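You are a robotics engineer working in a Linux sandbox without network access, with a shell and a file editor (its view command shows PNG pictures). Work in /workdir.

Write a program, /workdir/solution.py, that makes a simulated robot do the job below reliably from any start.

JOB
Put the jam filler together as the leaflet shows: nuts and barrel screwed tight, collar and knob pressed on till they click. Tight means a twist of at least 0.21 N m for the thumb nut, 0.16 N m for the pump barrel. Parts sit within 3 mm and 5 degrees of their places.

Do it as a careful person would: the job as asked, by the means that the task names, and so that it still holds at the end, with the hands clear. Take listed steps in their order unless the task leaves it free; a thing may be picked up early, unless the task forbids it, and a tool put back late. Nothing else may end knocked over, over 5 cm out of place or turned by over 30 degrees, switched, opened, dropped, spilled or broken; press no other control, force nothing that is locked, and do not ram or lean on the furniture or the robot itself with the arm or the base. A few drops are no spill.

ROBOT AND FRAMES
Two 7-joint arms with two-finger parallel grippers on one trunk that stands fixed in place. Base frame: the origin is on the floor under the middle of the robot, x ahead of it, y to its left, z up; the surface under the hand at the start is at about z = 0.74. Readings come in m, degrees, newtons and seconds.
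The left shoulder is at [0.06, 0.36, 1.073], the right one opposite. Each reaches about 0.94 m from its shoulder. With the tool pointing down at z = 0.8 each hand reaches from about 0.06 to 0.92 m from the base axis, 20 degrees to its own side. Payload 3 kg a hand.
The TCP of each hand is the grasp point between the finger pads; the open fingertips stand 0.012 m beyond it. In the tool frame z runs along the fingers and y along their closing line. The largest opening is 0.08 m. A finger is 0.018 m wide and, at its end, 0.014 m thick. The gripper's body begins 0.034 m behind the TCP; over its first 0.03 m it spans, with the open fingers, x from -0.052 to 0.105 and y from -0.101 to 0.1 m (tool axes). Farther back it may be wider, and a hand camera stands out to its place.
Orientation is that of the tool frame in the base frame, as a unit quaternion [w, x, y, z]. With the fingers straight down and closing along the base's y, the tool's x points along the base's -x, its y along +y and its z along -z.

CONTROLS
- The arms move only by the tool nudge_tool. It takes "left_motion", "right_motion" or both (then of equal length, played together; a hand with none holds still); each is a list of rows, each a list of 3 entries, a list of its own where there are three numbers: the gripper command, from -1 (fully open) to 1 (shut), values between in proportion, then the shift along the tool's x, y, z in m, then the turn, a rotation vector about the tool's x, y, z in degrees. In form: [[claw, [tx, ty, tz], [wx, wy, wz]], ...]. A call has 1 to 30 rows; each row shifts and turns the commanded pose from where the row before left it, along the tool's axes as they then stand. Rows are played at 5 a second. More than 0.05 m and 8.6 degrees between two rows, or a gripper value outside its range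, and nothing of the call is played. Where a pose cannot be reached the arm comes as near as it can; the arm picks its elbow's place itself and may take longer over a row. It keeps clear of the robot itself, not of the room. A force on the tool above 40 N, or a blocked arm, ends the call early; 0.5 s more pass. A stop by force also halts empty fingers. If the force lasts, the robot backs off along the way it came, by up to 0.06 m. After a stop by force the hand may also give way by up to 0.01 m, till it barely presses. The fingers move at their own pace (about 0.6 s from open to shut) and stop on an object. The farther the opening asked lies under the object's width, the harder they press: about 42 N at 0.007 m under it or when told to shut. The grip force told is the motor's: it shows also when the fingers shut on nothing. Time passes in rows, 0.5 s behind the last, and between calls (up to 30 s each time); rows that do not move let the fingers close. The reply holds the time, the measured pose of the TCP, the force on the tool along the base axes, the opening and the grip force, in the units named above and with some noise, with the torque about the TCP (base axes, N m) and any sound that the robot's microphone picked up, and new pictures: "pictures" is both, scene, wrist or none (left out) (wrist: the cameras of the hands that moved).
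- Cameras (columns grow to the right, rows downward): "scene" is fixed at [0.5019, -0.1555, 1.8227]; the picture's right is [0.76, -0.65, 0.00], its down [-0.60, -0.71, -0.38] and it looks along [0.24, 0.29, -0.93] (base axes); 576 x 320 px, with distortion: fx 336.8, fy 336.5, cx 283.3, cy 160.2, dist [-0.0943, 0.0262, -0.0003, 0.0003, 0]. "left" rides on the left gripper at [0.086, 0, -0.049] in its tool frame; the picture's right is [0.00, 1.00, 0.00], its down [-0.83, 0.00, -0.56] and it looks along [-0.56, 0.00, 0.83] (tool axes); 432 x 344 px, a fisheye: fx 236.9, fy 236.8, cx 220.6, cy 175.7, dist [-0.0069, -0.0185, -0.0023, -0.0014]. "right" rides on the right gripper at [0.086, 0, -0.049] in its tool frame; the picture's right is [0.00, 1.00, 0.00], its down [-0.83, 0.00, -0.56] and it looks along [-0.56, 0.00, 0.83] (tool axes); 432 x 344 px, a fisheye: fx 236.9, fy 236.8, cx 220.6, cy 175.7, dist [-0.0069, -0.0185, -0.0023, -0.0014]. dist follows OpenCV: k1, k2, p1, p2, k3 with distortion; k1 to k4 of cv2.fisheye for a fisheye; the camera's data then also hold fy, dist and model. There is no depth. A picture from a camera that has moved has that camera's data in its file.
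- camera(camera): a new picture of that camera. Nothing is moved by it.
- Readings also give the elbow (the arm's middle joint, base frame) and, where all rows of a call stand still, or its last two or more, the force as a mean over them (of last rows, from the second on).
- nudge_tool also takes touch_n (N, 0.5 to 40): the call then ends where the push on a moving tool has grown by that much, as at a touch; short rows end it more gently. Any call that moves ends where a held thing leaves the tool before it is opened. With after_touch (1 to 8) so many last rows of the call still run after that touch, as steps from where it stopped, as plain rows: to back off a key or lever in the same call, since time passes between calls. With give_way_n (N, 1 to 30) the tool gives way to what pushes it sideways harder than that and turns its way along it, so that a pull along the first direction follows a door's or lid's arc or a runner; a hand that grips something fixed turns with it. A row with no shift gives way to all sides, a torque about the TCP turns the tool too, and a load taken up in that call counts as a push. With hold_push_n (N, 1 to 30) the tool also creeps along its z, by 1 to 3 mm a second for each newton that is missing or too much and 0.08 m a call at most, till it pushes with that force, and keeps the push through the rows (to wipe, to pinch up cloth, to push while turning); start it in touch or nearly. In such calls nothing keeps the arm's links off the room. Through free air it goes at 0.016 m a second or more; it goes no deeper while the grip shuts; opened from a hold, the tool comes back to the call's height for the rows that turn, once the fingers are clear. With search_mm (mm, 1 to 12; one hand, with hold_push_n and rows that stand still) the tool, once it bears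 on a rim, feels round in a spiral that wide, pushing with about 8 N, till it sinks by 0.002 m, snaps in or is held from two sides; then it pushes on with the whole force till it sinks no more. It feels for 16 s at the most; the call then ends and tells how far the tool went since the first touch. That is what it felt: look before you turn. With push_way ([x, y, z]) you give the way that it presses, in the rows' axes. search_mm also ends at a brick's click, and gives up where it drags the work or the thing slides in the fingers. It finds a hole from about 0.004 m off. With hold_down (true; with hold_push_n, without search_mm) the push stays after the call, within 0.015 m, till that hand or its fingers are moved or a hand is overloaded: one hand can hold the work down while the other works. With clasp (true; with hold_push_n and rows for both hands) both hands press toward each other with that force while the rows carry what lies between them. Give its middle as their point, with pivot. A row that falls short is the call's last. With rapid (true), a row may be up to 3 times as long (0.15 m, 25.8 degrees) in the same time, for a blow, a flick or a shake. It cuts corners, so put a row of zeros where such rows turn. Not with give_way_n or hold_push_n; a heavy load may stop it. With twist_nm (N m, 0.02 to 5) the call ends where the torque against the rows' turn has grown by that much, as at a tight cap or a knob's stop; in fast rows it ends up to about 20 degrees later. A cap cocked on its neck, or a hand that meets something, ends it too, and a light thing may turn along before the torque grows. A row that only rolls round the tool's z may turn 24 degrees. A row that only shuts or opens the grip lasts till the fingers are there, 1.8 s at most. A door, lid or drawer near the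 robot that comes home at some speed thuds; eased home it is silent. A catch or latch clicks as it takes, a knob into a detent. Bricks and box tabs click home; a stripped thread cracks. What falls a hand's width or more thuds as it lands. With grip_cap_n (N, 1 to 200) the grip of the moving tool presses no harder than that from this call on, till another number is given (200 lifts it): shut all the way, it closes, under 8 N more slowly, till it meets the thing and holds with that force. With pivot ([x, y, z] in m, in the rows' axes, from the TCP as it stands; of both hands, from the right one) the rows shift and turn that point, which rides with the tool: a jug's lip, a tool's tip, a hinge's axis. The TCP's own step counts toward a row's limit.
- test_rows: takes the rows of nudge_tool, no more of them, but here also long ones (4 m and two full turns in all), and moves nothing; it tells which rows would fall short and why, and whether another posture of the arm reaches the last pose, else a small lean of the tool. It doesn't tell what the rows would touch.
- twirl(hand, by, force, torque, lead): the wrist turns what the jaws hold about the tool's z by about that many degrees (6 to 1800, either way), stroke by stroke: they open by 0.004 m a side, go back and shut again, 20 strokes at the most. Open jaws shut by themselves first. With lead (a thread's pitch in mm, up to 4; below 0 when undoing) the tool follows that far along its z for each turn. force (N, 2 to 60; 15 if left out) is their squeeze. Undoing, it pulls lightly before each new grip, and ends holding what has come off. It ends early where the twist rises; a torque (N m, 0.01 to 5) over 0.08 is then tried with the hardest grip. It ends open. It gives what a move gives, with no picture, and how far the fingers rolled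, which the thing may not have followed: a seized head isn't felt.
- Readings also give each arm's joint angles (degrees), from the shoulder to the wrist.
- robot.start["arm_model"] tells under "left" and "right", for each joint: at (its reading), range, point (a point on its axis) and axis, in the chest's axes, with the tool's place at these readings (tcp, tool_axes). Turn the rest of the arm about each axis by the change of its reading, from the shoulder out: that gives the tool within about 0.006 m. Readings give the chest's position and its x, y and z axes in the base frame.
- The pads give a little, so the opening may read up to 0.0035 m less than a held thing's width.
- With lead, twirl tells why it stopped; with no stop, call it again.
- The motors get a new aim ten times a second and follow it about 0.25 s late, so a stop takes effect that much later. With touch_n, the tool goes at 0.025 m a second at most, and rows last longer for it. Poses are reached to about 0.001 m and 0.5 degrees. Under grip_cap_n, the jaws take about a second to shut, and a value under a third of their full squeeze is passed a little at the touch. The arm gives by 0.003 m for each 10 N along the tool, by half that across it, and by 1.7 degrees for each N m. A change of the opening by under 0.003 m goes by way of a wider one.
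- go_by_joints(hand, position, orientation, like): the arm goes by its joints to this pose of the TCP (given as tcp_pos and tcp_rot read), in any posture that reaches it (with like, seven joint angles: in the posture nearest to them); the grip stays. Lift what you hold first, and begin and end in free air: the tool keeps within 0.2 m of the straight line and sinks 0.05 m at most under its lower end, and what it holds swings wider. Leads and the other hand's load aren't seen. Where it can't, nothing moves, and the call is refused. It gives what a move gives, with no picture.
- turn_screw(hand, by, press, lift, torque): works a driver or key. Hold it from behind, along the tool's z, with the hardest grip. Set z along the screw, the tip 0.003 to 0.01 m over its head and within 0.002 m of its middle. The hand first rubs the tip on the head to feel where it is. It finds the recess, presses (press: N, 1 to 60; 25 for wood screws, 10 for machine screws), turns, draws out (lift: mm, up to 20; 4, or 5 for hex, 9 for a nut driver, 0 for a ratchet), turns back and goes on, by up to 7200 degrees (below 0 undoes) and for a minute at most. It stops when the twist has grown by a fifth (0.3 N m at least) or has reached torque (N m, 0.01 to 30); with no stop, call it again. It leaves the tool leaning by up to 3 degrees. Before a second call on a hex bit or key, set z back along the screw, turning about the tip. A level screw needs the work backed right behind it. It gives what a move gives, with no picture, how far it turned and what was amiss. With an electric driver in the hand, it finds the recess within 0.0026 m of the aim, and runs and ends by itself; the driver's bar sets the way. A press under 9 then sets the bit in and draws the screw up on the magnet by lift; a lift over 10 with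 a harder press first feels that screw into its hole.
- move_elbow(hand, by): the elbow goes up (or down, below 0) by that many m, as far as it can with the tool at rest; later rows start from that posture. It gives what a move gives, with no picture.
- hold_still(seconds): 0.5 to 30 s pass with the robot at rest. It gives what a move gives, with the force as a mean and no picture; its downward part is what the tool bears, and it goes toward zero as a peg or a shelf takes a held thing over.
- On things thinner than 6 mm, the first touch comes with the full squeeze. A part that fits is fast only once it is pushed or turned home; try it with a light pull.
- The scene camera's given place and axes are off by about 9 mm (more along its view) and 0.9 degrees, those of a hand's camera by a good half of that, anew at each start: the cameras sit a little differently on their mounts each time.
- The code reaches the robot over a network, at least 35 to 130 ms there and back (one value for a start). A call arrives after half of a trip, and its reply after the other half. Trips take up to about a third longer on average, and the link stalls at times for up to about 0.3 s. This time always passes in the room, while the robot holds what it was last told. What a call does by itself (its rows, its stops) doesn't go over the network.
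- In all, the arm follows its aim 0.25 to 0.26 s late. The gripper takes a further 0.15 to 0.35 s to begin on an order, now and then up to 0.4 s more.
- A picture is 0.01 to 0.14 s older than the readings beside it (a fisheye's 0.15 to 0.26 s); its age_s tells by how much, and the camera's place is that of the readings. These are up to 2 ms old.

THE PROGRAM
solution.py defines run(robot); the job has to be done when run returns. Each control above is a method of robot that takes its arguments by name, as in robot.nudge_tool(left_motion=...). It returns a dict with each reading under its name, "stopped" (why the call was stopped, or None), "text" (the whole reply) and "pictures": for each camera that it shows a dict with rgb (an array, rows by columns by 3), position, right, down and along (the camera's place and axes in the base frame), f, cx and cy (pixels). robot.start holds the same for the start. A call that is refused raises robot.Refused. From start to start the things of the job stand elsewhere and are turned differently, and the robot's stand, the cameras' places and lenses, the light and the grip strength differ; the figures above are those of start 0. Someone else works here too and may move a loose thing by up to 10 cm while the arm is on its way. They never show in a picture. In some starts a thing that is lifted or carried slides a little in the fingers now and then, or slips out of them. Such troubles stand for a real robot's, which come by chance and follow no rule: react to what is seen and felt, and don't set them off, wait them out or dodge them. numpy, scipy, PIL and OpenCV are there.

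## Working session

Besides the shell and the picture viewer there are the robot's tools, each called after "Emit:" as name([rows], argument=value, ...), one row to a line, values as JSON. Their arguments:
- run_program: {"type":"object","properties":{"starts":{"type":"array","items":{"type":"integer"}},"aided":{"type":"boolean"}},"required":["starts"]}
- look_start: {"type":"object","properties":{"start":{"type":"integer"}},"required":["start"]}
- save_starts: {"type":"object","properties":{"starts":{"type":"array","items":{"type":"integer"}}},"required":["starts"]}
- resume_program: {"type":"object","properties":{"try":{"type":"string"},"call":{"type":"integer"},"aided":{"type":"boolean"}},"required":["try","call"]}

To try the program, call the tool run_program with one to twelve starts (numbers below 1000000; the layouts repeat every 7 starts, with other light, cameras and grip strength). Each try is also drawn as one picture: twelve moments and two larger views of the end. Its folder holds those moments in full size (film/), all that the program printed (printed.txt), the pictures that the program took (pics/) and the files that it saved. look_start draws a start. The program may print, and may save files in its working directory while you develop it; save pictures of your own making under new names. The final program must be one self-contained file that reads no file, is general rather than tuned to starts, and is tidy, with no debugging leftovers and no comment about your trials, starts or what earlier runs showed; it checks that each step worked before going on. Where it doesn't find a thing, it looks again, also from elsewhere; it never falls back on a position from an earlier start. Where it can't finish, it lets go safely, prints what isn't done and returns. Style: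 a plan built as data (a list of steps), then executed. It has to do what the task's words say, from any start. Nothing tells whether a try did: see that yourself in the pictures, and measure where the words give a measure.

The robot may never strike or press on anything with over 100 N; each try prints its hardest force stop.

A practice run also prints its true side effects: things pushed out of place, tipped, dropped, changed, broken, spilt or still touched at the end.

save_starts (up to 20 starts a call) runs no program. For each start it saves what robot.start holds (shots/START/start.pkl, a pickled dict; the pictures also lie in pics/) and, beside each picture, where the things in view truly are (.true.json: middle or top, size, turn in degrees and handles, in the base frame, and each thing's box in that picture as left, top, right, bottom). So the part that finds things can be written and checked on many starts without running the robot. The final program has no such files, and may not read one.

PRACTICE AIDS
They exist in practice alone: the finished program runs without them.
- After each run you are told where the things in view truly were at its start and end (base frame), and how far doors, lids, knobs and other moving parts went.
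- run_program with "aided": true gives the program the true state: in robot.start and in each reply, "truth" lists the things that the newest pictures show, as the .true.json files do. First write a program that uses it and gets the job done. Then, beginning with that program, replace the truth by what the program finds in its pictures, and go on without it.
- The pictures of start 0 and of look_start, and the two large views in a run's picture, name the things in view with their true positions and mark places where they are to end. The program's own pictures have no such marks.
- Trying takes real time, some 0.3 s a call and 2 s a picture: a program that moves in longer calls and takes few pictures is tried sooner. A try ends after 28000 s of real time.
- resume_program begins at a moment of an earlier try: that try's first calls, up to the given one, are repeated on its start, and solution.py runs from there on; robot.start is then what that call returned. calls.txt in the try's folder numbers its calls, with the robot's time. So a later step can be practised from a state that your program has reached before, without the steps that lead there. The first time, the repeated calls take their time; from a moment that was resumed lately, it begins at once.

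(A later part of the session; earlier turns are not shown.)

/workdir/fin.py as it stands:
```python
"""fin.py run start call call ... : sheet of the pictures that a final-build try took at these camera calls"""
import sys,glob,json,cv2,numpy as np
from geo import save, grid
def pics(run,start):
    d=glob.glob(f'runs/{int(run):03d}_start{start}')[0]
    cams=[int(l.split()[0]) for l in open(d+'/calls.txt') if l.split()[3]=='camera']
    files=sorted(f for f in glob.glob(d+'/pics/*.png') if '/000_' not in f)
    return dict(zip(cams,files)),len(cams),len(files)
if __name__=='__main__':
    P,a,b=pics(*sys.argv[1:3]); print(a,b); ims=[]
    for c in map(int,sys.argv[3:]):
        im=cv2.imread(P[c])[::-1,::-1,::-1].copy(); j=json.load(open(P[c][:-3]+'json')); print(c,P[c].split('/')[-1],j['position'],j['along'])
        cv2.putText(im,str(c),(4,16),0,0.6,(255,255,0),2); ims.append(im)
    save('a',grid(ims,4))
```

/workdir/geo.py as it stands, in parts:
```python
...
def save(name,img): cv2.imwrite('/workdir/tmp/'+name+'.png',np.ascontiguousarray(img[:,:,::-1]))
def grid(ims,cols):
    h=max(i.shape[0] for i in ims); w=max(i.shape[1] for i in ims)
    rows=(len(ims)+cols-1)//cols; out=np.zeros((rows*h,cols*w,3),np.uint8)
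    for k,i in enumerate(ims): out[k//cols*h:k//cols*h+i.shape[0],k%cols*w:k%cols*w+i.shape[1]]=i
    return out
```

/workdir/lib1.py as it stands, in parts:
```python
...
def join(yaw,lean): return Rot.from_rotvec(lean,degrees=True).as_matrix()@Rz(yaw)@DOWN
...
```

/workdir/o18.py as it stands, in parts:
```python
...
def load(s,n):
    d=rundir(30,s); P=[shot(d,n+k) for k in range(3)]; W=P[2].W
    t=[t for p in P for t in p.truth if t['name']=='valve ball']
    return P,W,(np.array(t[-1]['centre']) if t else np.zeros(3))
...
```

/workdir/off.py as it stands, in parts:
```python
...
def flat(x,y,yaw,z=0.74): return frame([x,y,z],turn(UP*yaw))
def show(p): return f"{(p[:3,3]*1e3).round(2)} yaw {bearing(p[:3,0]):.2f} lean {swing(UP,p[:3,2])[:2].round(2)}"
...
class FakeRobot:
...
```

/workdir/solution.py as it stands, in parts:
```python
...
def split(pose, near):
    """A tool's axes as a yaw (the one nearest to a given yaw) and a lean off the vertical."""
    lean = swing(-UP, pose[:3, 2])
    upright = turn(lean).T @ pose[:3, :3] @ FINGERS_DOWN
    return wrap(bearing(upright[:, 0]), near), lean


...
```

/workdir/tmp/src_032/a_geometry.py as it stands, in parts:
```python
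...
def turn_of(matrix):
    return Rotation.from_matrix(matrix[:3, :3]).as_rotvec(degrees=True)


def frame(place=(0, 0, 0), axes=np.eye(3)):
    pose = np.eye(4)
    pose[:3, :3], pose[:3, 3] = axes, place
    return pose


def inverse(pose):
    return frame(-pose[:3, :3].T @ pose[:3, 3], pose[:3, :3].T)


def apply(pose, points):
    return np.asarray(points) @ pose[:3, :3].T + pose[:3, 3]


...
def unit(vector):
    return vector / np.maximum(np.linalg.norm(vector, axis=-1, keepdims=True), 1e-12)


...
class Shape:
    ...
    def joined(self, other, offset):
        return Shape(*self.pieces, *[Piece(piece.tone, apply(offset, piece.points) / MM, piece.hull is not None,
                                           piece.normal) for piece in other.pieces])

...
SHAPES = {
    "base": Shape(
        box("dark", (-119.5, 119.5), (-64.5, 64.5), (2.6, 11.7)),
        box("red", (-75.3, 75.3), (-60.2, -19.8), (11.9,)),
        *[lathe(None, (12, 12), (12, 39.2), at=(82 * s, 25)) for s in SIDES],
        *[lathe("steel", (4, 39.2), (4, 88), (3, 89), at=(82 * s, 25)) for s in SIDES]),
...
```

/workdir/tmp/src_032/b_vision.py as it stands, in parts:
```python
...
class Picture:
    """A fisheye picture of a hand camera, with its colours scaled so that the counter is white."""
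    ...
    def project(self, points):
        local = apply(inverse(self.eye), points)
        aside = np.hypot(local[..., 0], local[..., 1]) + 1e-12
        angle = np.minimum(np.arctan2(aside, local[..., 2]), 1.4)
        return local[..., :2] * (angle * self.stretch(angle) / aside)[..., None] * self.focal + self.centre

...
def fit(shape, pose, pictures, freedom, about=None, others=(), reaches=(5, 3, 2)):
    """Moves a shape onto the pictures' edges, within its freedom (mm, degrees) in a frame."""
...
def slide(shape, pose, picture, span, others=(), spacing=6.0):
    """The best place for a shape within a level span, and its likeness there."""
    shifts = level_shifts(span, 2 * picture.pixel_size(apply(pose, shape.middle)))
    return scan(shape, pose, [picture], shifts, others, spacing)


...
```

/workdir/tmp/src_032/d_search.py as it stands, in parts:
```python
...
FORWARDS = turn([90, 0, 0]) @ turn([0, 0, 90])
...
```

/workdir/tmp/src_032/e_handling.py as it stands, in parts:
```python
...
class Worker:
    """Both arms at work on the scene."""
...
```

```bash
cd /workdir && cat src/b_vision.py
```

```text
# ---------------------------------------------------------------- pictures

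def balance(more, less):
    return (more - less) / (more + less + 0.15)


def brightness(rgb):
    return np.log(rgb.mean(-1) + 0.05)


TONES = {
    "red": lambda rgb: balance(rgb[..., 0], rgb[..., 1]) / 0.35,
    "green": lambda rgb: balance(rgb[..., 1], rgb[..., 0]) / 0.2,
    "blue": lambda rgb: balance(rgb[..., 2], rgb[..., 0]) / 0.25,
    "unblue": lambda rgb: balance(rgb[..., 0], rgb[..., 2]) / 0.25,
    "yellow": lambda rgb: balance(rgb[..., 1], rgb[..., 2]) / 0.3,
    "dark": lambda rgb: -brightness(rgb) / 0.45,
    "dim": lambda rgb: -brightness(rgb) / 0.25,
}
PLAIN = {"steel": 0.35, "faint": 0.2}


def contrast(tone, inside, outside):
    """How well two colours fit the inside and the outside of an outline, from -1 to 1."""
    if tone in PLAIN:
        change = np.linalg.norm(np.log(inside + 0.05) - np.log(outside + 0.05), axis=-1) / PLAIN[tone]
    else:
        change = TONES[tone](inside) - TONES[tone](outside)
    return np.clip(change, -1, 1)


class Picture:
    """A fisheye picture of a hand camera, with its colours scaled so that the counter is white."""

    def __init__(self, data, arm):
        self.arm, self.tool, self.fingers, self.load = arm, arm.pose, arm.fingers, arm.load
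        self.told = frame(data["position"], Rotation.from_matrix(
            np.array([data["right"], data["down"], data["along"]], float).T).as_matrix())
        self.focal = np.array([data["f"], data["fy"]], float)
        self.centre = np.array([data["cx"], data["cy"]], float)
        self.dist = np.asarray(data["dist"], float)
        rgb = np.asarray(data["rgb"], np.float32)
        self.size = np.array(rgb.shape[1::-1])
        sample = rgb[::4, ::4].reshape(-1, 3) + 1
        sample = sample[sample.min(1) > 0.62 * sample.max(1)]
        white = np.median(sample[sample.sum(1) >= np.median(sample.sum(1))], axis=0)
        self.rgb = cv2.GaussianBlur(rgb / white.astype(np.float32), (0, 0), 0.6)

    @property
    def eye(self):
        return self.told @ self.arm.mount

    def carried(self, move):
        """The picture as if the hand, with all that it holds, had been moved."""
        other = copy.copy(self)
        other.told, other.tool = move @ self.told, move @ self.tool
        return other

    def screens(self, shape):
        """What the hand and its load put before the lens when this shape is looked for."""
        screens = [(self.fingers, self.tool), (PALM, self.tool)]
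        if self.load is not None and self.load is self.arm.load and self.load.shape is not shape:
            screens.append((self.load.shape, self.tool @ self.load.offset))
        return screens

    def stretch(self, angle):
        square = angle * angle
        k = self.dist
        return 1 + square * (k[0] + square * (k[1] + square * (k[2] + square * k[3])))

    def project(self, points):
        local = apply(inverse(self.eye), points)
        aside = np.hypot(local[..., 0], local[..., 1]) + 1e-12
        angle = np.minimum(np.arctan2(aside, local[..., 2]), 1.4)
        return local[..., :2] * (angle * self.stretch(angle) / aside)[..., None] * self.focal + self.centre

    def rays(self, pixels):
        flat = (np.asarray(pixels, float) - self.centre) / self.focal
        bent = np.linalg.norm(flat, axis=-1, keepdims=True) + 1e-12
        angle = bent
        for _ in range(6):
            angle = np.minimum(bent / self.stretch(angle), 1.4)
        return np.concatenate([flat / bent * np.sin(angle), np.cos(angle)], -1) @ self.eye[:3, :3].T

    def on_level(self, pixels, height):
        """Where the pixels' rays meet a level plane."""
        rays, origin = self.rays(pixels), self.eye[:3, 3]
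        return origin + rays * ((height - origin[2]) / np.minimum(rays[..., 2:], -1e-3))

    def shows(self, pixels, margin=5):
        inside = np.all((pixels > margin) & (pixels < self.size - 1 - margin), axis=-1)
        return inside & (np.linalg.norm((pixels - self.centre) / self.focal, axis=-1) < 0.98)

    def colours(self, pixels, smooth=cv2.INTER_LINEAR):
        pixels = pixels.astype(np.float32)
        return np.maximum(cv2.remap(self.rgb, pixels[..., 0], pixels[..., 1], smooth,
                                    borderMode=cv2.BORDER_REPLICATE), 0)

    def pixel_size(self, point):
        return length(point - self.eye[:3, 3]) / self.focal[0]

    def glitter(self, centres, radius):
        """How well the mottled grey cap of a polished ball, on plain ground, shows at each of these centres."""
        mottle = np.sqrt(np.maximum(cv2.cornerMinEigenVal(brightness(self.rgb), 3), 0))
        grey = (self.rgb.min(-1) > 0.7 * self.rgb.max(-1)) & (self.rgb.mean(-1) > 0.25)
        busy, size = np.minimum(mottle / 0.03, 1) * grey, radius / self.pixel_size(centres.mean(0))
        cap, around = (cv2.GaussianBlur(busy, (0, 0), share * size) for share in (0.4, 1.3))
        pixels = self.project(centres + 0.8 * radius * unit(unit(self.eye[:3, 3] - centres) + UP))
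        columns, rows = np.clip(pixels.round().astype(int), 0, self.size - 1).T
        return (cap - around)[rows, columns] * self.shows(pixels)

    def blobs(self, tone):
        """The pixels of each patch of this tone."""
        if tone == "dark":
            level = brightness(self.rgb)
            around = cv2.morphologyEx(level, cv2.MORPH_CLOSE, np.ones((71, 71), np.uint8))
            mask = (level < around - 0.65) & (self.rgb.min(-1) > 0.5 * self.rgb.max(-1) - 0.03)
        else:
            mask = TONES[tone](self.rgb) > 0.7
            if tone in ("green", "blue"):
                mask &= self.rgb.argmax(-1) == (1 if tone == "green" else 2)
            if tone == "yellow":
                mask &= self.rgb[..., 0] > 0.9 * self.rgb[..., 1]
        count, labels, stats, _ = cv2.connectedComponentsWithStats(mask.astype(np.uint8))
        return [np.argwhere(labels == k)[:, ::-1] for k in range(1, count) if stats[k, cv2.CC_STAT_AREA] >= 25]


# ---------------------------------------------------------------- outlines

def rim_of(piece, pose, picture, spacing):
    """Points along a piece's outline as the picture sees it, and the way along it at each."""
    points = apply(pose, piece.points)
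    eye = picture.eye
    sight = points - eye[:3, 3]
    ahead = unit(sight.mean(0))
    depth = sight @ ahead
    if depth.min() < 0.005:
        return np.zeros((0, 3)), np.zeros((0, 3))
    right = unit(cross(eye[:3, 1], ahead))
    flat = np.c_[sight @ right, sight @ cross(ahead, right)] / depth[:, None] * picture.focal
    loop = cv2.convexHull(flat.astype(np.float32), returnPoints=False).ravel()
    loop = np.append(loop, loop[0])
    run = np.r_[0, np.cumsum(np.linalg.norm(np.diff(flat[loop], axis=0), axis=1))]
    marks = np.linspace(0, run[-1], int(np.clip(run[-1] / spacing, 8, 500 / spacing)), endpoint=False)
    marks += marks[1] / 2
    leg = np.clip(np.searchsorted(run, marks) - 1, 0, len(loop) - 2)
    start, way = points[loop[leg]], points[loop[leg + 1]] - points[loop[leg]]
    share = (marks - run[leg]) / np.maximum(run[leg + 1] - run[leg], 1e-9)
    return start + way * share[:, None], unit(way)


def outline(shape, pose, picture, others=(), spacing=2.5):
    """The visible outline of a shape: for each piece its tone, points, pixels and outward normals."""
    origin = picture.eye[:3, 3]
    centre = apply(pose, shape.middle) - origin
    screens = [(piece, pose, True) for piece in shape.solids]
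    for other, where in list(others) + picture.screens(shape):
        for piece in other.solids:
            to_piece = apply(where, piece.middle) - origin
            along = np.clip(to_piece @ unit(centre), 0, length(centre))
            if length(to_piece - along * unit(centre)) < piece.radius + shape.radius:
                screens.append((piece, where, False))
    pieces = [piece for piece in shape.pieces if piece.shows(pose)]
    rims = [rim_of(piece, pose, picture, spacing) for piece in pieces]
    owner = np.repeat(np.arange(len(pieces)), [len(points) for points, _ in rims])
    points, ways = (np.vstack(column) for column in zip(*rims))
    pixels = picture.project(points)
    along = unit(picture.project(points + ways * 1e-4) - pixels)
    normals = np.c_[along[:, 1], -along[:, 0]]
    seen, distance = picture.shows(pixels), np.linalg.norm(points - origin, axis=1)
    probes = origin + picture.rays([pixels + normals * out for out in (-1, 2.5)]) * distance[:, None]
    for screen, where, own in screens if seen.any() else ():
        itself = np.array([own and piece is screen for piece in pieces])[owner]
        merges = np.array([own and piece.hull is not None and piece.tone == screen.tone for piece in pieces])[owner]
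        back = inverse(where)
        enter, leave = screen.crossing(apply(back, origin), apply(back, probes))
        seen &= itself | ~((enter < leave) & (merges | (enter < 1 - (4 if own else 2) * MM / distance))).any(0)
    masks = [(piece.tone, seen & (owner == index)) for index, piece in enumerate(pieces)]
    return [(tone, points[mask], pixels[mask], normals[mask]) for tone, mask in masks if mask.any()]


def extent(shape, pose, picture, others=()):
    """About how many pixels of a shape's outline are in sight."""
    return 6 * sum(len(points) for _, points, _, _ in outline(shape, pose, picture, others, 6))


def match_edges(parts, picture, reach):
    """Looks across an outline for the picture's edges: points, normals, misfit in pixels, trust."""
    steps = np.arange(-reach - 2, reach + 2.01, 0.5)
    found = []
    for tone, points, pixels, normals in parts:
        profile = picture.colours(pixels[:, None] + steps[None, :, None] * normals[:, None], cv2.INTER_CUBIC)
        slope = np.linalg.norm(profile[:, 2:] - profile[:, :-2], axis=-1)
        before, here, after = slope[:, 2:-4], slope[:, 3:-3], slope[:, 4:-2]
        trust = contrast(tone, profile[:, :-8], profile[:, 8:]) * ((here >= before) & (here >= after))
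        trust *= np.minimum(1, here / (0.4 * here.max(1, keepdims=True) + 1e-6))
        best = (trust * (1 - 0.35 * np.abs(steps[4:-4]) / reach)).argmax(1)
        pick = np.arange(len(best)), best
        bend = np.minimum(before[pick] - 2 * here[pick] + after[pick], -1e-6)
        misfit = steps[4:-4][best] + np.clip(0.25 * (before[pick] - after[pick]) / bend, -0.5, 0.5)
        found.append((points, normals, misfit, np.maximum(trust[pick], 0)))
    if not found:
        return np.zeros((0, 3)), np.zeros((0, 2)), np.zeros(0), np.zeros(0)
    return tuple(np.concatenate(column) for column in zip(*found))


def sensitivity(picture, points, normals, about):
    """How far the points move along their normals, in pixels, per mm and degree in a frame."""
    pixels = picture.project(points)
    slope = np.stack([((picture.project(points + 1e-5 * axis) - pixels) * normals).sum(1) / 1e-5
                      for axis in np.eye(3)], axis=1)
    torque = np.cross(points - about[:3, 3], slope)
    return np.hstack([slope @ about[:3, :3] * MM, np.radians(torque @ about[:3, :3])])


def robust_step(slopes, misfit, trust, freedom, so_far, reach):
    """The change that best explains the misfit; freedom is how far each unknown may stray."""
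    free = freedom > 0
    slopes, prior = slopes[:, free], (1.0 / freedom[free]) ** 2
    step = np.zeros(free.sum())
    for scale in np.geomspace(reach, max(0.45, reach / 6), 8):
        weight = trust / (1 + ((misfit - slopes @ step) / scale) ** 2)
        normal = slopes.T @ (slopes * weight[:, None]) + np.diag(prior)
        step = np.linalg.solve(normal, slopes.T @ (weight * misfit) - prior * so_far[free])
    change = np.zeros(len(freedom))
    change[free] = step
    return change


def nudge(change):
    return frame(change[:3] * MM, turn(change[3:]))


def agreement(misfit, trust):
    """The share of an outline that lies on edges of the right kind."""
    if len(misfit) < 12:
        return 0.0
    return float(np.mean(np.minimum(1, 2 * trust) * (np.abs(misfit) < 1.3)))


def fit(shape, pose, pictures, freedom, about=None, others=(), reaches=(5, 3, 2)):
    """Moves a shape onto the pictures' edges, within its freedom (mm, degrees) in a frame."""
    about = frame(pose[:3, 3]) if about is None else about
    freedom, so_far, start = np.array(freedom, float), np.zeros(6), pose
    for reach in reaches:
        slopes, misfits, trusts = [], [], []
        for picture in pictures:
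            points, normals, misfit, trust = match_edges(outline(shape, pose, picture, others), picture, reach)
            slopes.append(sensitivity(picture, points, normals, about @ frame(so_far[:3] * MM)))
            misfits.append(misfit)
            trusts.append(trust)
        slopes, misfit, trust = np.vstack(slopes), np.concatenate(misfits), np.concatenate(trusts)
        change = robust_step(slopes, misfit, trust, freedom, so_far, reach)
        so_far += change
        pose = about @ nudge(so_far) @ inverse(about) @ start
    return pose, agreement(misfit - slopes @ change, trust)


def likeness(shape, pose, picture, shifts, others=(), spacing=6.0, blur=2.0):
    """For each shift of a shape, how strongly the picture shows its outline there."""
    total, count = np.zeros(len(shifts)), 0
    for tone, points, _, normals in outline(shape, pose, picture, others, spacing):
        pixels = picture.project(points[None] + shifts[:, None])
        across = contrast(tone, *[picture.colours(pixels + side * blur * normals) for side in SIDES])
        total += (across * picture.shows(pixels)).sum(1)
        count += len(points)
    return total / max(count, 10)


def scan(shape, pose, pictures, shifts, others=(), spacing=6.0):
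    """The best of these shifts of a shape, and its likeness there."""
    scores = np.mean([likeness(shape, pose, picture, shifts, others, spacing) for picture in pictures], axis=0)
    sizes = np.linalg.norm(shifts, axis=1)
    best = int((scores - 0.04 * sizes / sizes.max()).argmax())
    return shifted(pose, shifts[best]), float(scores[best])


def level_shifts(span, step):
    marks = np.arange(-np.ceil(span / step), np.ceil(span / step) + 1) * step
    return np.array(list(product(marks, marks, [0])))


def slide(shape, pose, picture, span, others=(), spacing=6.0):
    """The best place for a shape within a level span, and its likeness there."""
    shifts = level_shifts(span, 2 * picture.pixel_size(apply(pose, shape.middle)))
    return scan(shape, pose, [picture], shifts, others, spacing)


def calibrate(arm, thing, pictures, others):
    """Finds how a hand's camera really sits, from several views of one thing at rest."""
    freedom = np.array([8, 8, 8, 1, 1, 1, 30, 30, 0, 0, 0, 10], float)
    so_far = np.r_[arm.mount[:3, 3] / MM, turn_of(arm.mount), np.zeros(6)]
    for round_, reach in enumerate((3, 8, 5, 3, 2, 2)):
        slopes, misfits, trusts = [], [], []
        for picture in pictures:
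            pose = thing.pose
            if round_ == 0:
                pose, _ = slide(thing.shape, pose, picture, 0.03, others)
                pose, _ = fit(thing.shape, pose, [picture], (20, 20, 20, 0, 0, 5), None, others, (8, 5, 3))
            points, normals, misfit, trust = match_edges(outline(thing.shape, pose, picture, others), picture, reach)
            believed = apply(thing.pose @ inverse(pose), points)
            misfits.append(misfit + ((picture.project(points) - picture.project(believed)) * normals).sum(1))
            slopes.append(np.hstack([-sensitivity(picture, believed, normals, picture.eye),
                                     sensitivity(picture, believed, normals, frame(thing.place))]))
            trusts.append(trust)
        slopes, misfit, trust = np.vstack(slopes), np.concatenate(misfits), np.concatenate(trusts)
        change = robust_step(slopes, misfit, trust, freedom, so_far, 20 if round_ == 0 else reach)
        so_far += change
        arm.mount = nudge(so_far[:6])
        thing.pose = shifted(spun(thing.pose, change[11]), change[6:9] * MM)
    return agreement(misfit - slopes @ change, trust)
```

```bash
cd /workdir && sed -n '/^SHAPES/,$p' src/a_geometry.py | cut -c1-170
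```

```text
SHAPES = {
    "base": Shape(
        box("dark", (-119.5, 119.5), (-64.5, 64.5), (2.6, 11.7)),
        box("red", (-75.3, 75.3), (-60.2, -19.8), (11.9,)),
        *[lathe(None, (12, 12), (12, 39.2), at=(82 * s, 25)) for s in SIDES],
        *[lathe("steel", (4, 39.2), (4, 88), (3, 89), at=(82 * s, 25)) for s in SIDES]),
    "block": Shape(
        box(None, (-95, 95), (-24, 24), (0, 31.7)),
        box("faint", (-95.2, 95.2), (-24.1, 24.1), (31.75,), UP),
        box("faint", (-95.2, 95.2), (-24.1, 24.1), (-0.05,), -UP),
        box("faint", (-95.2, 95.2), (-24.1,), (0, 31.7), (0, -1, 0)),
        disc("blue", 20.9, 31.8, at=(-36, 0)),
        disc("unblue", 14.6, 31.8, at=(-36, 0)),
        disc("dim", 14.2, 31.8, at=(36, 0)),
        *[disc("dim", 4.5, z, at=(82 * s, 0)) for s in SIDES for z in (-0.2, 31.8)],
        *[disc("dim", 6.6, 42, at=(45 * s, 15.8), forward=True) for s in SIDES],
        *[lathe("steel", (9.8, 24), (9.8, 42), at=(45 * s, 15.8), forward=True) for s in SIDES]),
    "board": Shape(
        box("yellow", (-125, 125), (-95, 95), (1, 6)),
        lathe(None, (13.7, 6), (13.7, 20), at=(-90, 55)),
        lathe(None, (9, 0), (9, 12), at=(75, -57)),
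        *[box(None, (u - 11, u + 11), (v - 3, v + 3), (6, 23))
          for u in (-85, -15) for v in (-68, -12)]),
    "nut": Shape(
        lathe("dark", (13.5, 5), (14, 5.8), (14, 13.8), (13.2, 14.7)),
        lathe("dark", (8, 0), (8, 5)),
        disc("faint", 7.8, 0),
        *[disc("dark", 4.2, z) for z in (0, 14.7)]),
    "nozzle": Shape(
        lathe("steel", (5.8, 0), (5.8, 17.5)),
        lathe("red", (8.4, 17.3), (9.2, 18.3), (9.2, 37), (8.4, 38)),
        lathe("steel", (3.5, 38), (3.5, 82), (2.4, 92)),
        disc("dim", 1.7, 92)),
    "barrel": Shape(
        lathe("steel", (13.9, 0), (13.9, 26.5)),
        lathe("steel", (17, 26), (17.8, 27.5), (17.8, 43), (17, 44)),
        lathe("steel", (13.9, 44), (13.9, 75)),
        disc("dim", 11.1, 75)),
    "piston": Shape(
        lathe("steel", (9.8, 0), (9.8, 24)),
        lathe("steel", (3.95, 24), (3.95, 111), (3.2, 112))),
    "collar": Shape(
        lathe("green", (18.4, 0), (18.4, 15.9)),
        disc("dim", 14.2, 0),
        disc("dim", 5.2, 15.9)),
    "knob": Shape(
        lathe("red", (8.3, 0), (8.3, 15.4)),
        lathe("red", (16.5, 15.4), (18.5, 17.4), (18.5, 27.3), (15.5, 29.3), (8, 30.8)),
        disc("dim", 4.2, 0)),
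    "cage": Shape(
        lathe("blue", (13.7, 0), (13.7, 36.3)),
        disc("dim", 6, 0),
        disc("dim", 11, 36.3)),
    "ball": Shape(
        lathe("steel", *[(9 * np.sin(a), 9 - 9 * np.cos(a)) for a in np.linspace(0.15, 3, 13)])),
    "hopper": Shape(
        lathe("steel", (17.7, 0), (17.7, 22)),
        lathe("steel", (17.7, 22), (48, 58.5), (48, 100.2)),
        disc("steel", 44.8, 100.2)),
    "lid": Shape(
        lathe(None, (44, 0), (44, 8)),
        lathe(None, (49.9, 8), (49.9, 10.4)),
        disc("faint", 49.9, 10.4),
        lathe("blue", (7.5, 10.5), (7.5, 22.5)),
        lathe("blue", (11.5, 22.5), (11.5, 32.8), (9, 33.6))),
}

HAND = Shape(
    Piece(None, [(x * w, y * 101, z) for x in SIDES for y in SIDES for w, z in ((21, -34), (32, -100))]),
    box(None, (-52, -20), (-20, 20), (-88, -44)),
    lathe(None, (46, -100), (46, -250)),
    box(None, (72, 105), (-15, 15), (-68, -36)),
    Piece(None, [(x, y * 6, z + dz) for x, z in ((20, -86), (80, -58)) for y in SIDES for dz in (-6, 6)]))
PALM = Shape(HAND.pieces[0])


@lru_cache(maxsize=None)
def fingers(opening):
    """Both fingers in the tool frame, at an opening in whole millimetres."""
    half, pieces = opening / 2, []
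    for side in SIDES:
        pieces.append(box(None, (-9, 9), (side * half, side * (half + 14)), (-11, 12)))
        pieces.append(Piece(None, [(x * w, side * (half + y), z) for x in SIDES for w, y, z in (
            (9, 7, -11), (9, 15, -11), (10.5, 4, -36), (10.5, 27, -36), (10.5, 27, -26))]))
    return Shape(*pieces)


class Thing:
    """A thing and where it is believed to be: in the room, or relative to what carries it.

    It is fitted once it is in its seat, and finished once it is fast there and has been checked.
    """

    def __init__(self, name, kind):
        self.name, self.kind, self.shape = name, kind, SHAPES[kind]
        self.carrier = None
        self.offset = None
        self.fitted = False
        self.finished = False
        self.views = []
        self.merit = 1.0
        self.last_pose = None

    @property
    def known(self):
        return self.offset is not None and (not self.fitted or self.carrier.known)

    @property
    def pose(self):
        return self.offset if self.carrier is None else self.carrier.pose @ self.offset

    @pose.setter
    def pose(self, pose):
        self.offset = pose if self.carrier is None else inverse(self.carrier.pose) @ pose

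    @property
    def place(self):
        return self.pose[:3, 3]

    @property
    def middle(self):
        return apply(self.pose, self.shape.middle)

    @property
    def lost(self):
        return self.offset is None and self.last_pose is not None

    def lose(self):
        self.last_pose = self.pose
        self.carrier, self.offset, self.fitted, self.finished, self.views = None, None, False, False, []

    def found(self, pose, merit):
        """Notes a search's result. A thing that had not moved after all is known to show badly."""
        unmoved = self.lost and length((pose - self.last_pose)[:3, 3]) < 4 * MM
        self.pose, self.views, self.merit = pose, [], min(self.merit, merit) / 2 if unmoved else merit

    def attach(self, carrier):
        pose = self.pose
        self.carrier = carrier
        self.pose = pose

    @property
    def root(self):
        """The loose thing that this one is fixed to, or itself."""
        return self.carrier.root if self.fitted else self


def clearance(shape, pose, cloud, limit=0.02):
    """How near a shape at this pose comes to a cloud of points, up to a limit."""
    corners = apply(pose, shape.corners)
    near = cloud[cloud[:, 2] > corners[:, 2].min() - limit]
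    local = apply(inverse(pose), near[within(near, corners, limit)])
    least = limit
    for piece in shape.solids:
        inside = within(local, piece.points, limit)
        if inside.any():
            least = min(least, float(piece.gap(local[inside]).min()))
    return least


def within(points, corners, margin):
    return np.all((points > corners.min(0) - margin) & (points < corners.max(0) + margin), axis=1)


def lowest(shape, pose):
    return float(apply(pose, shape.corners)[:, 2].min())


def ground(point):
    return np.r_[point[:2], TABLE]


def tilt_of(pose):
    return float(np.degrees(np.arccos(np.clip(pose[2, 2], -1, 1))))


def attitude(yaw, tilt):
    """The axes of a thing that is rolled by tilt about its x, which points towards yaw."""
    return turn(UP * yaw) @ turn([tilt, 0, 0])


def rested(shape, spot, yaw=0.0, tilt=0.0):
    """The pose of a shape that rests with its middle over a spot."""
    pose = frame(axes=attitude(yaw, tilt))
    return shifted(pose, spot - np.r_[apply(pose, shape.middle)[:2], lowest(shape, pose) if tilt else 0])
```

```bash
cd /workdir && cat > o23.py <<'E'
from off import *
import fin
P,_,_=fin.pics(32,112)
W=Worker(FakeRobot(0)); arm=W.left
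CAM=frame([0.086,0,-0.049],np.array([[0,1,0],unit(np.array([-0.83,0,-0.56])),unit(np.array([-0.56,0,0.83]))]).T)
def pic(c,opening=0.036):
    j=json.load(open(P[c][:-3]+'json')); j['rgb']=cv2.imread(P[c])[:,:,::-1].copy()
    eye=frame(j['position'],Rotation.from_matrix(np.array([j['right'],j['down'],j['along']]).T).as_matrix())
    arm.pose=eye@inverse(CAM); arm.opening=opening
    p=Picture(j,arm); p.raw=j['rgb']; return p
sh=SHAPES['base'].joined(SHAPES['block'],frame((0,.025,.0395)))
for s in (-1,1): sh=sh.joined(SHAPES['nut'],frame((.082*s,.025,.0713)))
pose=flat(0.677,0.169,-66); ims=[]
for c in (429,442,445,459,462,478,481):
    p=pic(c,0.048 if c==429 else 0.036)
    pose=slide(sh,pose,p,0.02)[0]
    for _ in range(2): pose,q=fit(sh,pose,[p],(8,8,8,2,2,5),None,(),(8,5,3,2))
    out=[]; items=[(sh,pose)]
    for k,at in (('collar',frame((.036,.025,.0395+.0142+.067))),('piston',frame((.036,.025,.0395+.0142))),('nozzle',frame((-.045,.0005,.0553),FORWARDS)),('nozzle',frame((.045,.0005,.0553),FORWARDS))):
        h=pose@at
        r,qq=fit(SHAPES[k],h,[p],(3,3,3,3,3,0),h,[(SHAPES['collar'],pose@frame((.036,.025,.1207)))] if k=='piston' else [(sh,pose)])
        d=inverse(h)@r; out.append(f"{k} {(d[:3,3]*1e3).round(1)} {turn_of(d).round(1)[:2]} q{qq:.2f}"); items.append((SHAPES[k],r))
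    print(c,show(pose),round(q,2),*out[:1],*out[2:])
    u=p.project(apply(pose,(.036,.025,.125))); k=5
    M=np.array([[-k,0,200+k*u[0]],[0,-k,250+k*u[1]]]); im=cv2.warpAffine(p.raw,M,(400,520),flags=cv2.INTER_CUBIC); cv2.putText(im,str(c),(4,16),0,0.6,(255,255,0),2); ims.append(im)
save('a',grid([ims[i] for i in (1,3,5,2,4,6)],3))
E
python3 o23.py
```

```text
429 [675.84 168.03 732.38] yaw -63.72 lean [0.73 0.16] 0.82 collar [ 0.3  1.  -0.3] [ 0.2 -0.8] q0.86 nozzle [-0.1 -0.7  0.4] [-3.5  0.5] q0.54 nozzle [-0.4 -1.8  1.7] [-0.7 -4.7] q0.73
442 [675.16 168.39 732.1 ] yaw -63.67 lean [0.85 0.26] 0.87 collar [0.2 0.6 0.1] [ 0.9 -1.7] q0.84 nozzle [-0.3 -0.9  0. ] [-2.  -0.1] q0.65 nozzle [-1.1 -0.7  1.3] [-1.1 -3.2] q0.72
445 [675.66 168.37 732.3 ] yaw -63.70 lean [0.86 0.16] 0.86 collar [ 0.1  1.  -0.2] [ 1.6 -1.6] q0.88 nozzle [-0.5 -0.9  0.2] [-3.   0.4] q0.58 nozzle [ 0.7 -3.1  1.8] [-0.8 -2. ] q0.52
459 [675.29 168.34 732.18] yaw -63.70 lean [0.84 0.28] 0.86 collar [0.4 1.2 8.7] [-0.1 -1.4] q0.86 nozzle [-0.2 -0.2  0.2] [-1.6  0. ] q0.60 nozzle [-1.  -0.8  0.9] [-1.1 -2.9] q0.70
462 [675.24 168.43 732.14] yaw -63.75 lean [0.79 0.21] 0.84 collar [0.6 0.9 1. ] [ 1.1 -1.4] q0.87 nozzle [-0.6 -1.4  0.2] [-3.   0.2] q0.58 nozzle [-1.3 -1.3  1. ] [-0.6 -3.9] q0.62
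478 [675.38 168.42 732.14] yaw -63.68 lean [0.82 0.33] 0.88 collar [-0.1  1.   1.2] [ 1.  -1.1] q0.88 nozzle [-0.3 -1.   5.4] [-1.6 -0.9] q0.69 nozzle [ 1.2 -3.7  4.7] [-2.1 -2.2] q0.45
481 [675.62 168.4  732.35] yaw -63.65 lean [0.84 0.19] 0.86 collar [0.3 1.2 0.7] [ 0.8 -1.5] q0.89 nozzle [-0.1  0.3  5.4] [-1.  -0.5] q0.57 nozzle [ 1.2 -3.1  5. ] [-1.8 -1.7] q0.55
```

View /workdir/tmp/a.png

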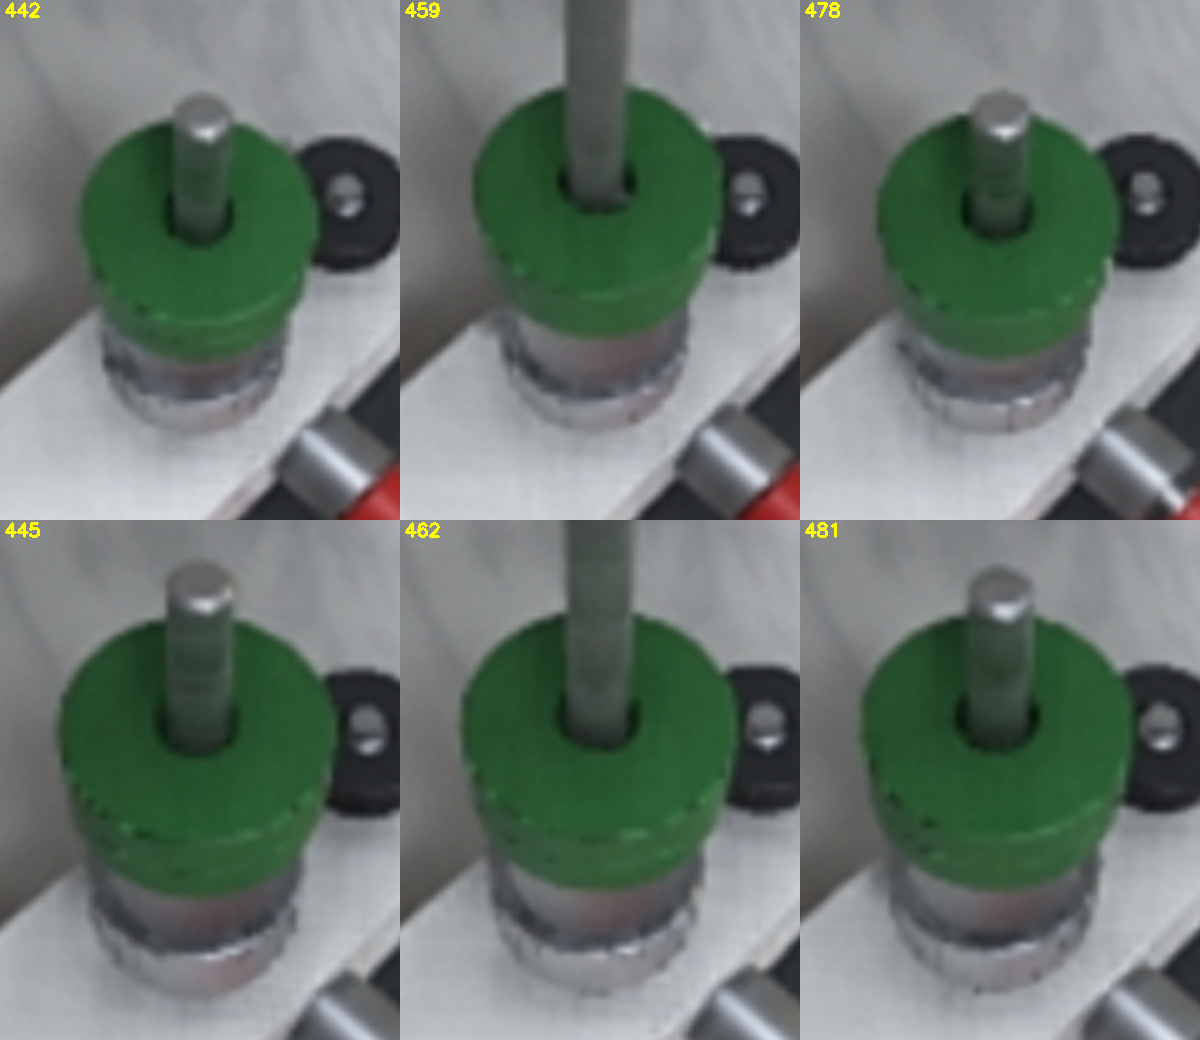

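```bash
cd /workdir && cat > exp/pull.py <<'E'
import re
def brief(r):
    extra = [l for l in r['text'].split('\n') if l.strip() and not l.startswith(('time', 'left_', 'right_', 'chest'))]
    print([round(v*1e3,1) for v in r['left_tcp_pos']], r['left_force'], round(r['left_grip_width']*1e3,1), r['left_grasp_force'], ' '.join(extra)[:70])
def run(robot):
    brief(robot.start)
    def go(mm, n, **k):
        r = robot.nudge_tool(left_motion=[[1, [0, 0, mm/1e3/n], [0, 0, 0]]]*n, **k); print(mm, k, end=' '); brief(r); return r
    brief(robot.hold_still(seconds=2))
    go(-24, 6)
    brief(robot.hold_still(seconds=2))
    go(-38, 25, touch_n=3)
    brief(robot.hold_still(seconds=1))
    for _ in range(10): go(-1, 2)
    go(70, 30, touch_n=4)
E
cp exp/pull.py solution.py
```

```text
(no output)
```

Emit:
resume_program(try="032_start112", call=450, aided=false)

```text
start 112: the program ran to its end; ended at 1111 s after 16 calls; force stops 0; side effects: filler knob is still touched; picture: runs/033_start112/film.png
truly, at the start (base frame, m): filler base middle [0.794, 0.173, 0.784], turned -75.0 degrees; pump block middle [0.916, 0.46, 0.756], turned -106.0 degrees; jam nozzle middle [0.758, -0.077, 0.762], turned -89.0 degrees; jam nozzle middle [0.759, -0.147, 0.762], turned -89.0 degrees; valve cage middle [0.774, 0.525, 0.758], turned -105.0 degrees; valve ball middle [0.754, -0.237, 0.759], turned -89.0 degrees; jam hopper middle [0.849, -0.23, 0.796], turned -89.0 degrees; hopper lid middle [0.679, 0.439, 0.757], turned -79.0 degrees; piston middle [0.861, -0.07, 0.802], turned -89.0 degrees; thumb nut middle [0.647, 0.26, 0.747], turned -58.0 degrees; thumb nut middle [0.741, 0.343, 0.747], turned -86.0 degrees; pump barrel middle [0.862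, -0.135, 0.783], turned -89.0 degrees; barrel collar middle [0.611, 0.09, 0.748], turned -74.0 degrees; pump knob middle [0.658, -0.091, 0.755], turned -86.0 degrees; draining board middle [0.808, -0.161, 0.752], turned -89.0 degrees
truly, at the end (base frame, m): filler base middle [0.676, 0.169, 0.784], turned -64.0 degrees; pump block middle [0.691, 0.175, 0.796], turned -64.0 degrees; jam nozzle middle [0.616, 0.188, 0.794], turned -63.0 degrees; jam nozzle middle [0.655, 0.108, 0.794], turned -64.0 degrees; valve cage middle [0.774, 0.525, 0.758], turned -105.0 degrees; valve ball middle [0.754, -0.237, 0.759], turned -89.0 degrees; jam hopper middle [0.624, -0.324, 0.79], turned -90.0 degrees; hopper lid middle [0.635, 0.55, 0.757], turned -71.0 degrees; piston middle [0.714, 0.147, 0.85], turned -57.0 degrees; thumb nut middle [0.663, 0.254, 0.819], turned -62.0 degrees; thumb nut middle [0.735, 0.106, 0.819], turned -118.0 degrees; pump barrel middle [0.715, 0.147, 0.832], turned -67.0 degrees; barrel collar middle [0.715, 0.147, 0.869], turned -73.0 degrees; pump knob middle [0.718, 0.147, 0.921], turned -69.0 degrees; draining board middle [0.807, -0.162, 0.752], turned -89.0 degrees; jam filler leaflet middle [1.118, 0.249, 0.873], turned -94.0 degrees
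[715.7, 147.1, 921.1] [-0.6, -0.8, 1.9] 36.3 43.7 left joints allow a turn about the tool's z of: [240.0, -120.0] stoppe
[716.0, 147.0, 921.1] [-1.6, 0.3, -0.3] 36.3 44.2 
-24 {} [716.0, 148.1, 945.7] [0.2, -0.4, 0.0] 36.3 44.2 left joints allow a turn about the tool's z of: [240.0, -120.0]
[716.0, 148.0, 945.7] [0.4, -0.4, 0.1] 36.3 44.2 
-38 {'touch_n': 3} [716.6, 146.0, 982.8] [-0.2, -0.3, 0.0] 36.3 44.2 left joints allow a turn about the tool's z of: [230.0, -120.0]
[716.7, 146.0, 982.6] [0.6, 0.1, -0.6] 36.3 44.1 
-1 {} [716.6, 147.4, 983.7] [-0.4, 0.3, 0.0] 36.3 44.0 left joints allow a turn about the tool's z of: [230.0, -120.0]
-1 {} [717.6, 146.3, 984.7] [0.2, -0.6, -1.1] 36.3 44.0 left joints allow a turn about the tool's z of: [230.0, -120.0]
-1 {} [716.9, 146.4, 986.0] [0.1, -0.2, -0.1] 36.3 44.0 left joints allow a turn about the tool's z of: [230.0, -120.0]
-1 {} [716.9, 146.3, 987.1] [-0.9, 0.0, 0.0] 36.3 44.1 left joints allow a turn about the tool's z of: [230.0, -120.0]
-1 {} [716.7, 147.5, 988.1] [-0.3, -0.2, 0.6] 36.3 43.9 left joints allow a turn about the tool's z of: [230.0, -120.0]
-1 {} [716.7, 147.3, 989.0] [-0.8, -0.3, -0.4] 36.3 44.0 left joints allow a turn about the tool's z of: [230.0, -120.0]
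-1 {} [716.7, 147.2, 990.1] [-0.6, 0.4, -0.6] 36.3 44.4 left joints allow a turn about the tool's z of: [230.0, -120.0]
-1 {} [716.7, 147.3, 991.1] [0.0, -0.2, 0.1] 36.3 44.0 left joints allow a turn about the tool's z of: [230.0, -120.0]
-1 {} [717.2, 146.2, 992.1] [-1.1, 0.4, -0.3] 36.3 44.2 left joints allow a turn about the tool's z of: [230.0, -120.0]
-1 {} [717.1, 146.3, 993.0] [-0.4, -0.9, 0.2] 36.3 44.1 left joints allow a turn about the tool's z of: [230.0, -120.0]
70 {'touch_n': 4} [716.9, 147.9, 931.7] [0.0, 0.7, 0.9] 36.3 44.1 left joints allow a turn about the tool's z of: [240.0, -120.0] stoppe
```

```bash
cd /workdir && cat > exp/pull.py <<'E'
import re
def brief(r):
    extra = [l for l in r['text'].split('\n') if l.strip() and not l.startswith(('time', 'left', 'right', 'chest'))]
    print([round(v*1e3,1) for v in r['left_tcp_pos']], r['left_force'], round(r['left_grip_width']*1e3,1), ' '.join(extra)[:70])
def run(robot):
    brief(robot.start)
    def go(mm, n, **k):
        r = robot.nudge_tool(left_motion=[[1, [0, 0, mm/1e3/n], [0, 0, 0]]]*n, **k); print(mm, k, end=' '); brief(r); return r
    go(0, 12, hold_push_n=18, push_way=[0,0,1])
    go(0, 12, hold_push_n=18, push_way=[0,0,1])
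    go(-24, 6)
    go(-38, 25, touch_n=3)
    brief(robot.hold_still(seconds=1))
    for _ in range(10): go(-1, 2)
    go(70, 30, touch_n=4)
E
cp exp/pull.py solution.py
```

```text
(no output)
```

Emit:
resume_program(try="032_start112", call=450, aided=false)

```text
start 112: the program ran to its end; ended at 1112 s after 16 calls; force stops 0; side effects: filler knob is still touched; picture: runs/034_start112/film.png
truly, at the start (base frame, m): filler base middle [0.794, 0.173, 0.784], turned -75.0 degrees; pump block middle [0.916, 0.46, 0.756], turned -106.0 degrees; jam nozzle middle [0.758, -0.077, 0.762], turned -89.0 degrees; jam nozzle middle [0.759, -0.147, 0.762], turned -89.0 degrees; valve cage middle [0.774, 0.525, 0.758], turned -105.0 degrees; valve ball middle [0.754, -0.237, 0.759], turned -89.0 degrees; jam hopper middle [0.849, -0.23, 0.796], turned -89.0 degrees; hopper lid middle [0.679, 0.439, 0.757], turned -79.0 degrees; piston middle [0.861, -0.07, 0.802], turned -89.0 degrees; thumb nut middle [0.647, 0.26, 0.747], turned -58.0 degrees; thumb nut middle [0.741, 0.343, 0.747], turned -86.0 degrees; pump barrel middle [0.862, -0.135, 0.783], turned -89.0 degrees; barrel collar middle [0.611, 0.09, 0.748], turned -74.0 degrees; pump knob middle [0.658, -0.091, 0.755], turned -86.0 degrees; draining board middle [0.808, -0.161, 0.752], turned -89.0 degrees
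truly, at the end (base frame, m): filler base middle [0.676, 0.169, 0.784], turned -64.0 degrees; pump block middle [0.691, 0.175, 0.796], turned -64.0 degrees; jam nozzle middle [0.616, 0.188, 0.794], turned -63.0 degrees; jam nozzle middle [0.655, 0.108, 0.794], turned -64.0 degrees; valve cage middle [0.774, 0.525, 0.758], turned -105.0 degrees; valve ball middle [0.754, -0.237, 0.759], turned -89.0 degrees; jam hopper middle [0.624, -0.324, 0.79], turned -90.0 degrees; hopper lid middle [0.635, 0.55, 0.757], turned -71.0 degrees; piston middle [0.715, 0.147, 0.85], turned -57.0 degrees; thumb nut middle [0.663, 0.254, 0.819], turned -62.0 degrees; thumb nut middle [0.735, 0.106, 0.819], turned -118.0 degrees; pump barrel middle [0.715, 0.147, 0.832], turned -67.0 degrees; barrel collar middle [0.715, 0.147, 0.871], turned -69.0 degrees; pump knob middle [0.717, 0.147, 0.91], turned -70.0 degrees; draining board middle [0.807, -0.162, 0.752], turned -89.0 degrees; jam filler leaflet middle [1.118, 0.249, 0.873], turned -94.0 degrees
[715.7, 147.1, 921.1] [-0.6, -0.8, 1.9] 36.3 stopped in row 12 (left hand): the force on the tool changed by as muc
0 {'hold_push_n': 18, 'push_way': [0, 0, 1]} [716.9, 146.1, 920.0] [-6.8, 1.6, 19.0] 35.8 heard: snap, pop
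0 {'hold_push_n': 18, 'push_way': [0, 0, 1]} [717.1, 146.0, 920.0] [-4.8, 0.7, 19.1] 35.8 
-24 {} [716.0, 147.8, 933.4] [-0.6, -3.0, -1.8] 35.8 
-38 {'touch_n': 3} [716.7, 146.3, 970.4] [0.5, 1.6, 0.5] 35.8 
[716.7, 146.3, 970.4] [-0.4, 0.8, -1.0] 35.8 
-1 {} [716.9, 146.8, 970.9] [-0.1, -1.5, 0.0] 35.8 
-1 {} [717.2, 146.7, 972.2] [-1.0, 0.0, -1.0] 35.8 
-1 {} [717.1, 146.8, 973.7] [-0.7, -0.4, -1.2] 35.8 
-1 {} [717.0, 146.5, 974.3] [-0.4, -0.1, -0.1] 35.8 
-1 {} [716.7, 146.9, 975.0] [-0.2, -0.4, -1.6] 35.8 
-1 {} [717.3, 146.7, 976.6] [-0.9, -0.9, -0.8] 35.8 
-1 {} [716.8, 147.3, 977.3] [-0.5, -2.0, -2.5] 35.8 
-1 {} [717.1, 147.1, 979.4] [0.0, -1.4, -1.4] 35.8 
-1 {} [717.6, 147.0, 979.1] [-0.4, -1.8, -0.9] 35.8 
-1 {} [717.1, 146.7, 980.5] [0.3, -0.6, -1.0] 35.8 
70 {'touch_n': 4} [716.2, 147.2, 920.1] [0.5, -1.3, 0.9] 36.1 stopped in row 28 (left hand): the force on the tool changed by as muc
```

```bash
cd /workdir && for f in runs/02[3-8]_start*/log.txt runs/03[01]_start*/log.txt; do grep -m1 'stops so far' $f | sed "s/ J [-0-9 ]* / /; s/  */ /g" | cut -c1-330 | sed "s|^|${f:5:12} |"; done | head -20
cat > exp/pull.py <<'E'
import re
def brief(r):
    extra = [l for l in r['text'].split('\n') if l.strip() and not l.startswith(('time', 'left', 'right', 'chest'))]
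    print([round(v*1e3,1) for v in r['left_tcp_pos']], r['left_force'], round(r['left_grip_width']*1e3,1), ' '.join(extra)[:32])
def run(robot):
    def go(mm, n, **k):
        r = robot.nudge_tool(left_motion=[[1, [0, 0, mm/1e3/n], [0, 0, 0]]]*n, **k); print(mm, k, end=' '); brief(r); return r
    for f in (2, 3, 4, 5, 6, 8, 10):
        if 'snap' in go(6, 15, touch_n=f)['text']: break
    go(-45, 15, touch_n=3)
    go(-18, 24, touch_n=3)
    go(60, 30, touch_n=2)
    go(-45, 30, touch_n=3)
    go(-18, 12, touch_n=3)
    for _ in range(14):
        if 'pop' in go(-1, 2)['text']: break
E
cp exp/pull.py solution.py
```

```text
023_start33/  284.3 #133 l 6 [662.6 251.6 808.6] y-66.4 t0.0 F -2.0 1.3 0.2 M -0.14 -0.1 -0.07 w 7.5 35.8 stops so far: 1, the hardest at 40 N stopped in row 6 (left hand): the force on the tool passed its limit at 40 N (the readings are from after the stop); the commanded pose is now the measured one
025_start56/ 1184.5 #542 r 11 {'hold_push_n': 12, 'push_way': [0.0, 0.0, 1.0]} [593.3 -47. 768.6] y30.1 t0.6 F -0.5 -0.4 0.9 M -0.07 0.01 0.02 w 0.0 0.1 stops so far: 1, the hardest at 40 N stopped in row 7 (right hand): the force on the tool passed its limit at 40 N (the readings are from after the stop); the commanded pose is now the measu
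025_start60/  433.7 #210 r 11 {'hold_push_n': 12, 'push_way': [0.26, -0.0, 0.97]} [763.8 13.5 754.3] y89.2 t15.0 F -0.1 -0.5 0.5 M -0.02 0.01 0.0 w 6.0 0.0 stops so far: 1, the hardest at 40 N stopped in row 9 (right hand): the force on the tool passed its limit at 40 N (the readings are from after the stop); the commanded pose is now the me
026_start59/ 1662.7 #679 l 6 [ 391. 459. 1044.9] y-0.1 t0.3 F -0.2 -0.4 0.8 M 0.02 -0.02 -0.01 w 38.9 0.1 stops so far: 3, the hardest at 54 N
027_start71/  277.6 #161 l 2 [710.4 180.8 867.1] y-68.4 t0.3 F -0.2 -0.1 3.2 M 0.19 0.13 0.06 w 47.6 26.3 stops so far: 1, the hardest at 45 N stopped in row 2 (left hand): the force on the tool passed its limit at 45 N (the readings are from after the stop); the commanded pose is now the measured one
028_start84/ 1447.6 #504 l 11 {'hold_push_n': 12, 'push_way': [0.0, -0.0, 1.0]} [641.4 22.4 786.1] y0.1 t0.6 F -1.0 0.0 1.1 M 0.0 0.02 0.0 w 0.0 0.1 stops so far: 1, the hardest at 40 N stopped in row 6 (left hand): the force on the tool passed its limit at 40 N (the readings are from after the stop); the commanded pose is now the measured o
030_start100  658.2 #381 l 11 {'hold_push_n': 12, 'push_way': [-0.26, -0.0, 0.97]} [710.3 -44.5 769. ] y-120.3 t14.8 F -0.2 -0.5 3.3 M -0.04 0.01 0.0 w 0.0 16.0 stops so far: 1, the hardest at 40 N stopped in row 7 (left hand): the force on the tool passed its limit at 40 N (the readings are from after the stop); the commanded pose is now th
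```

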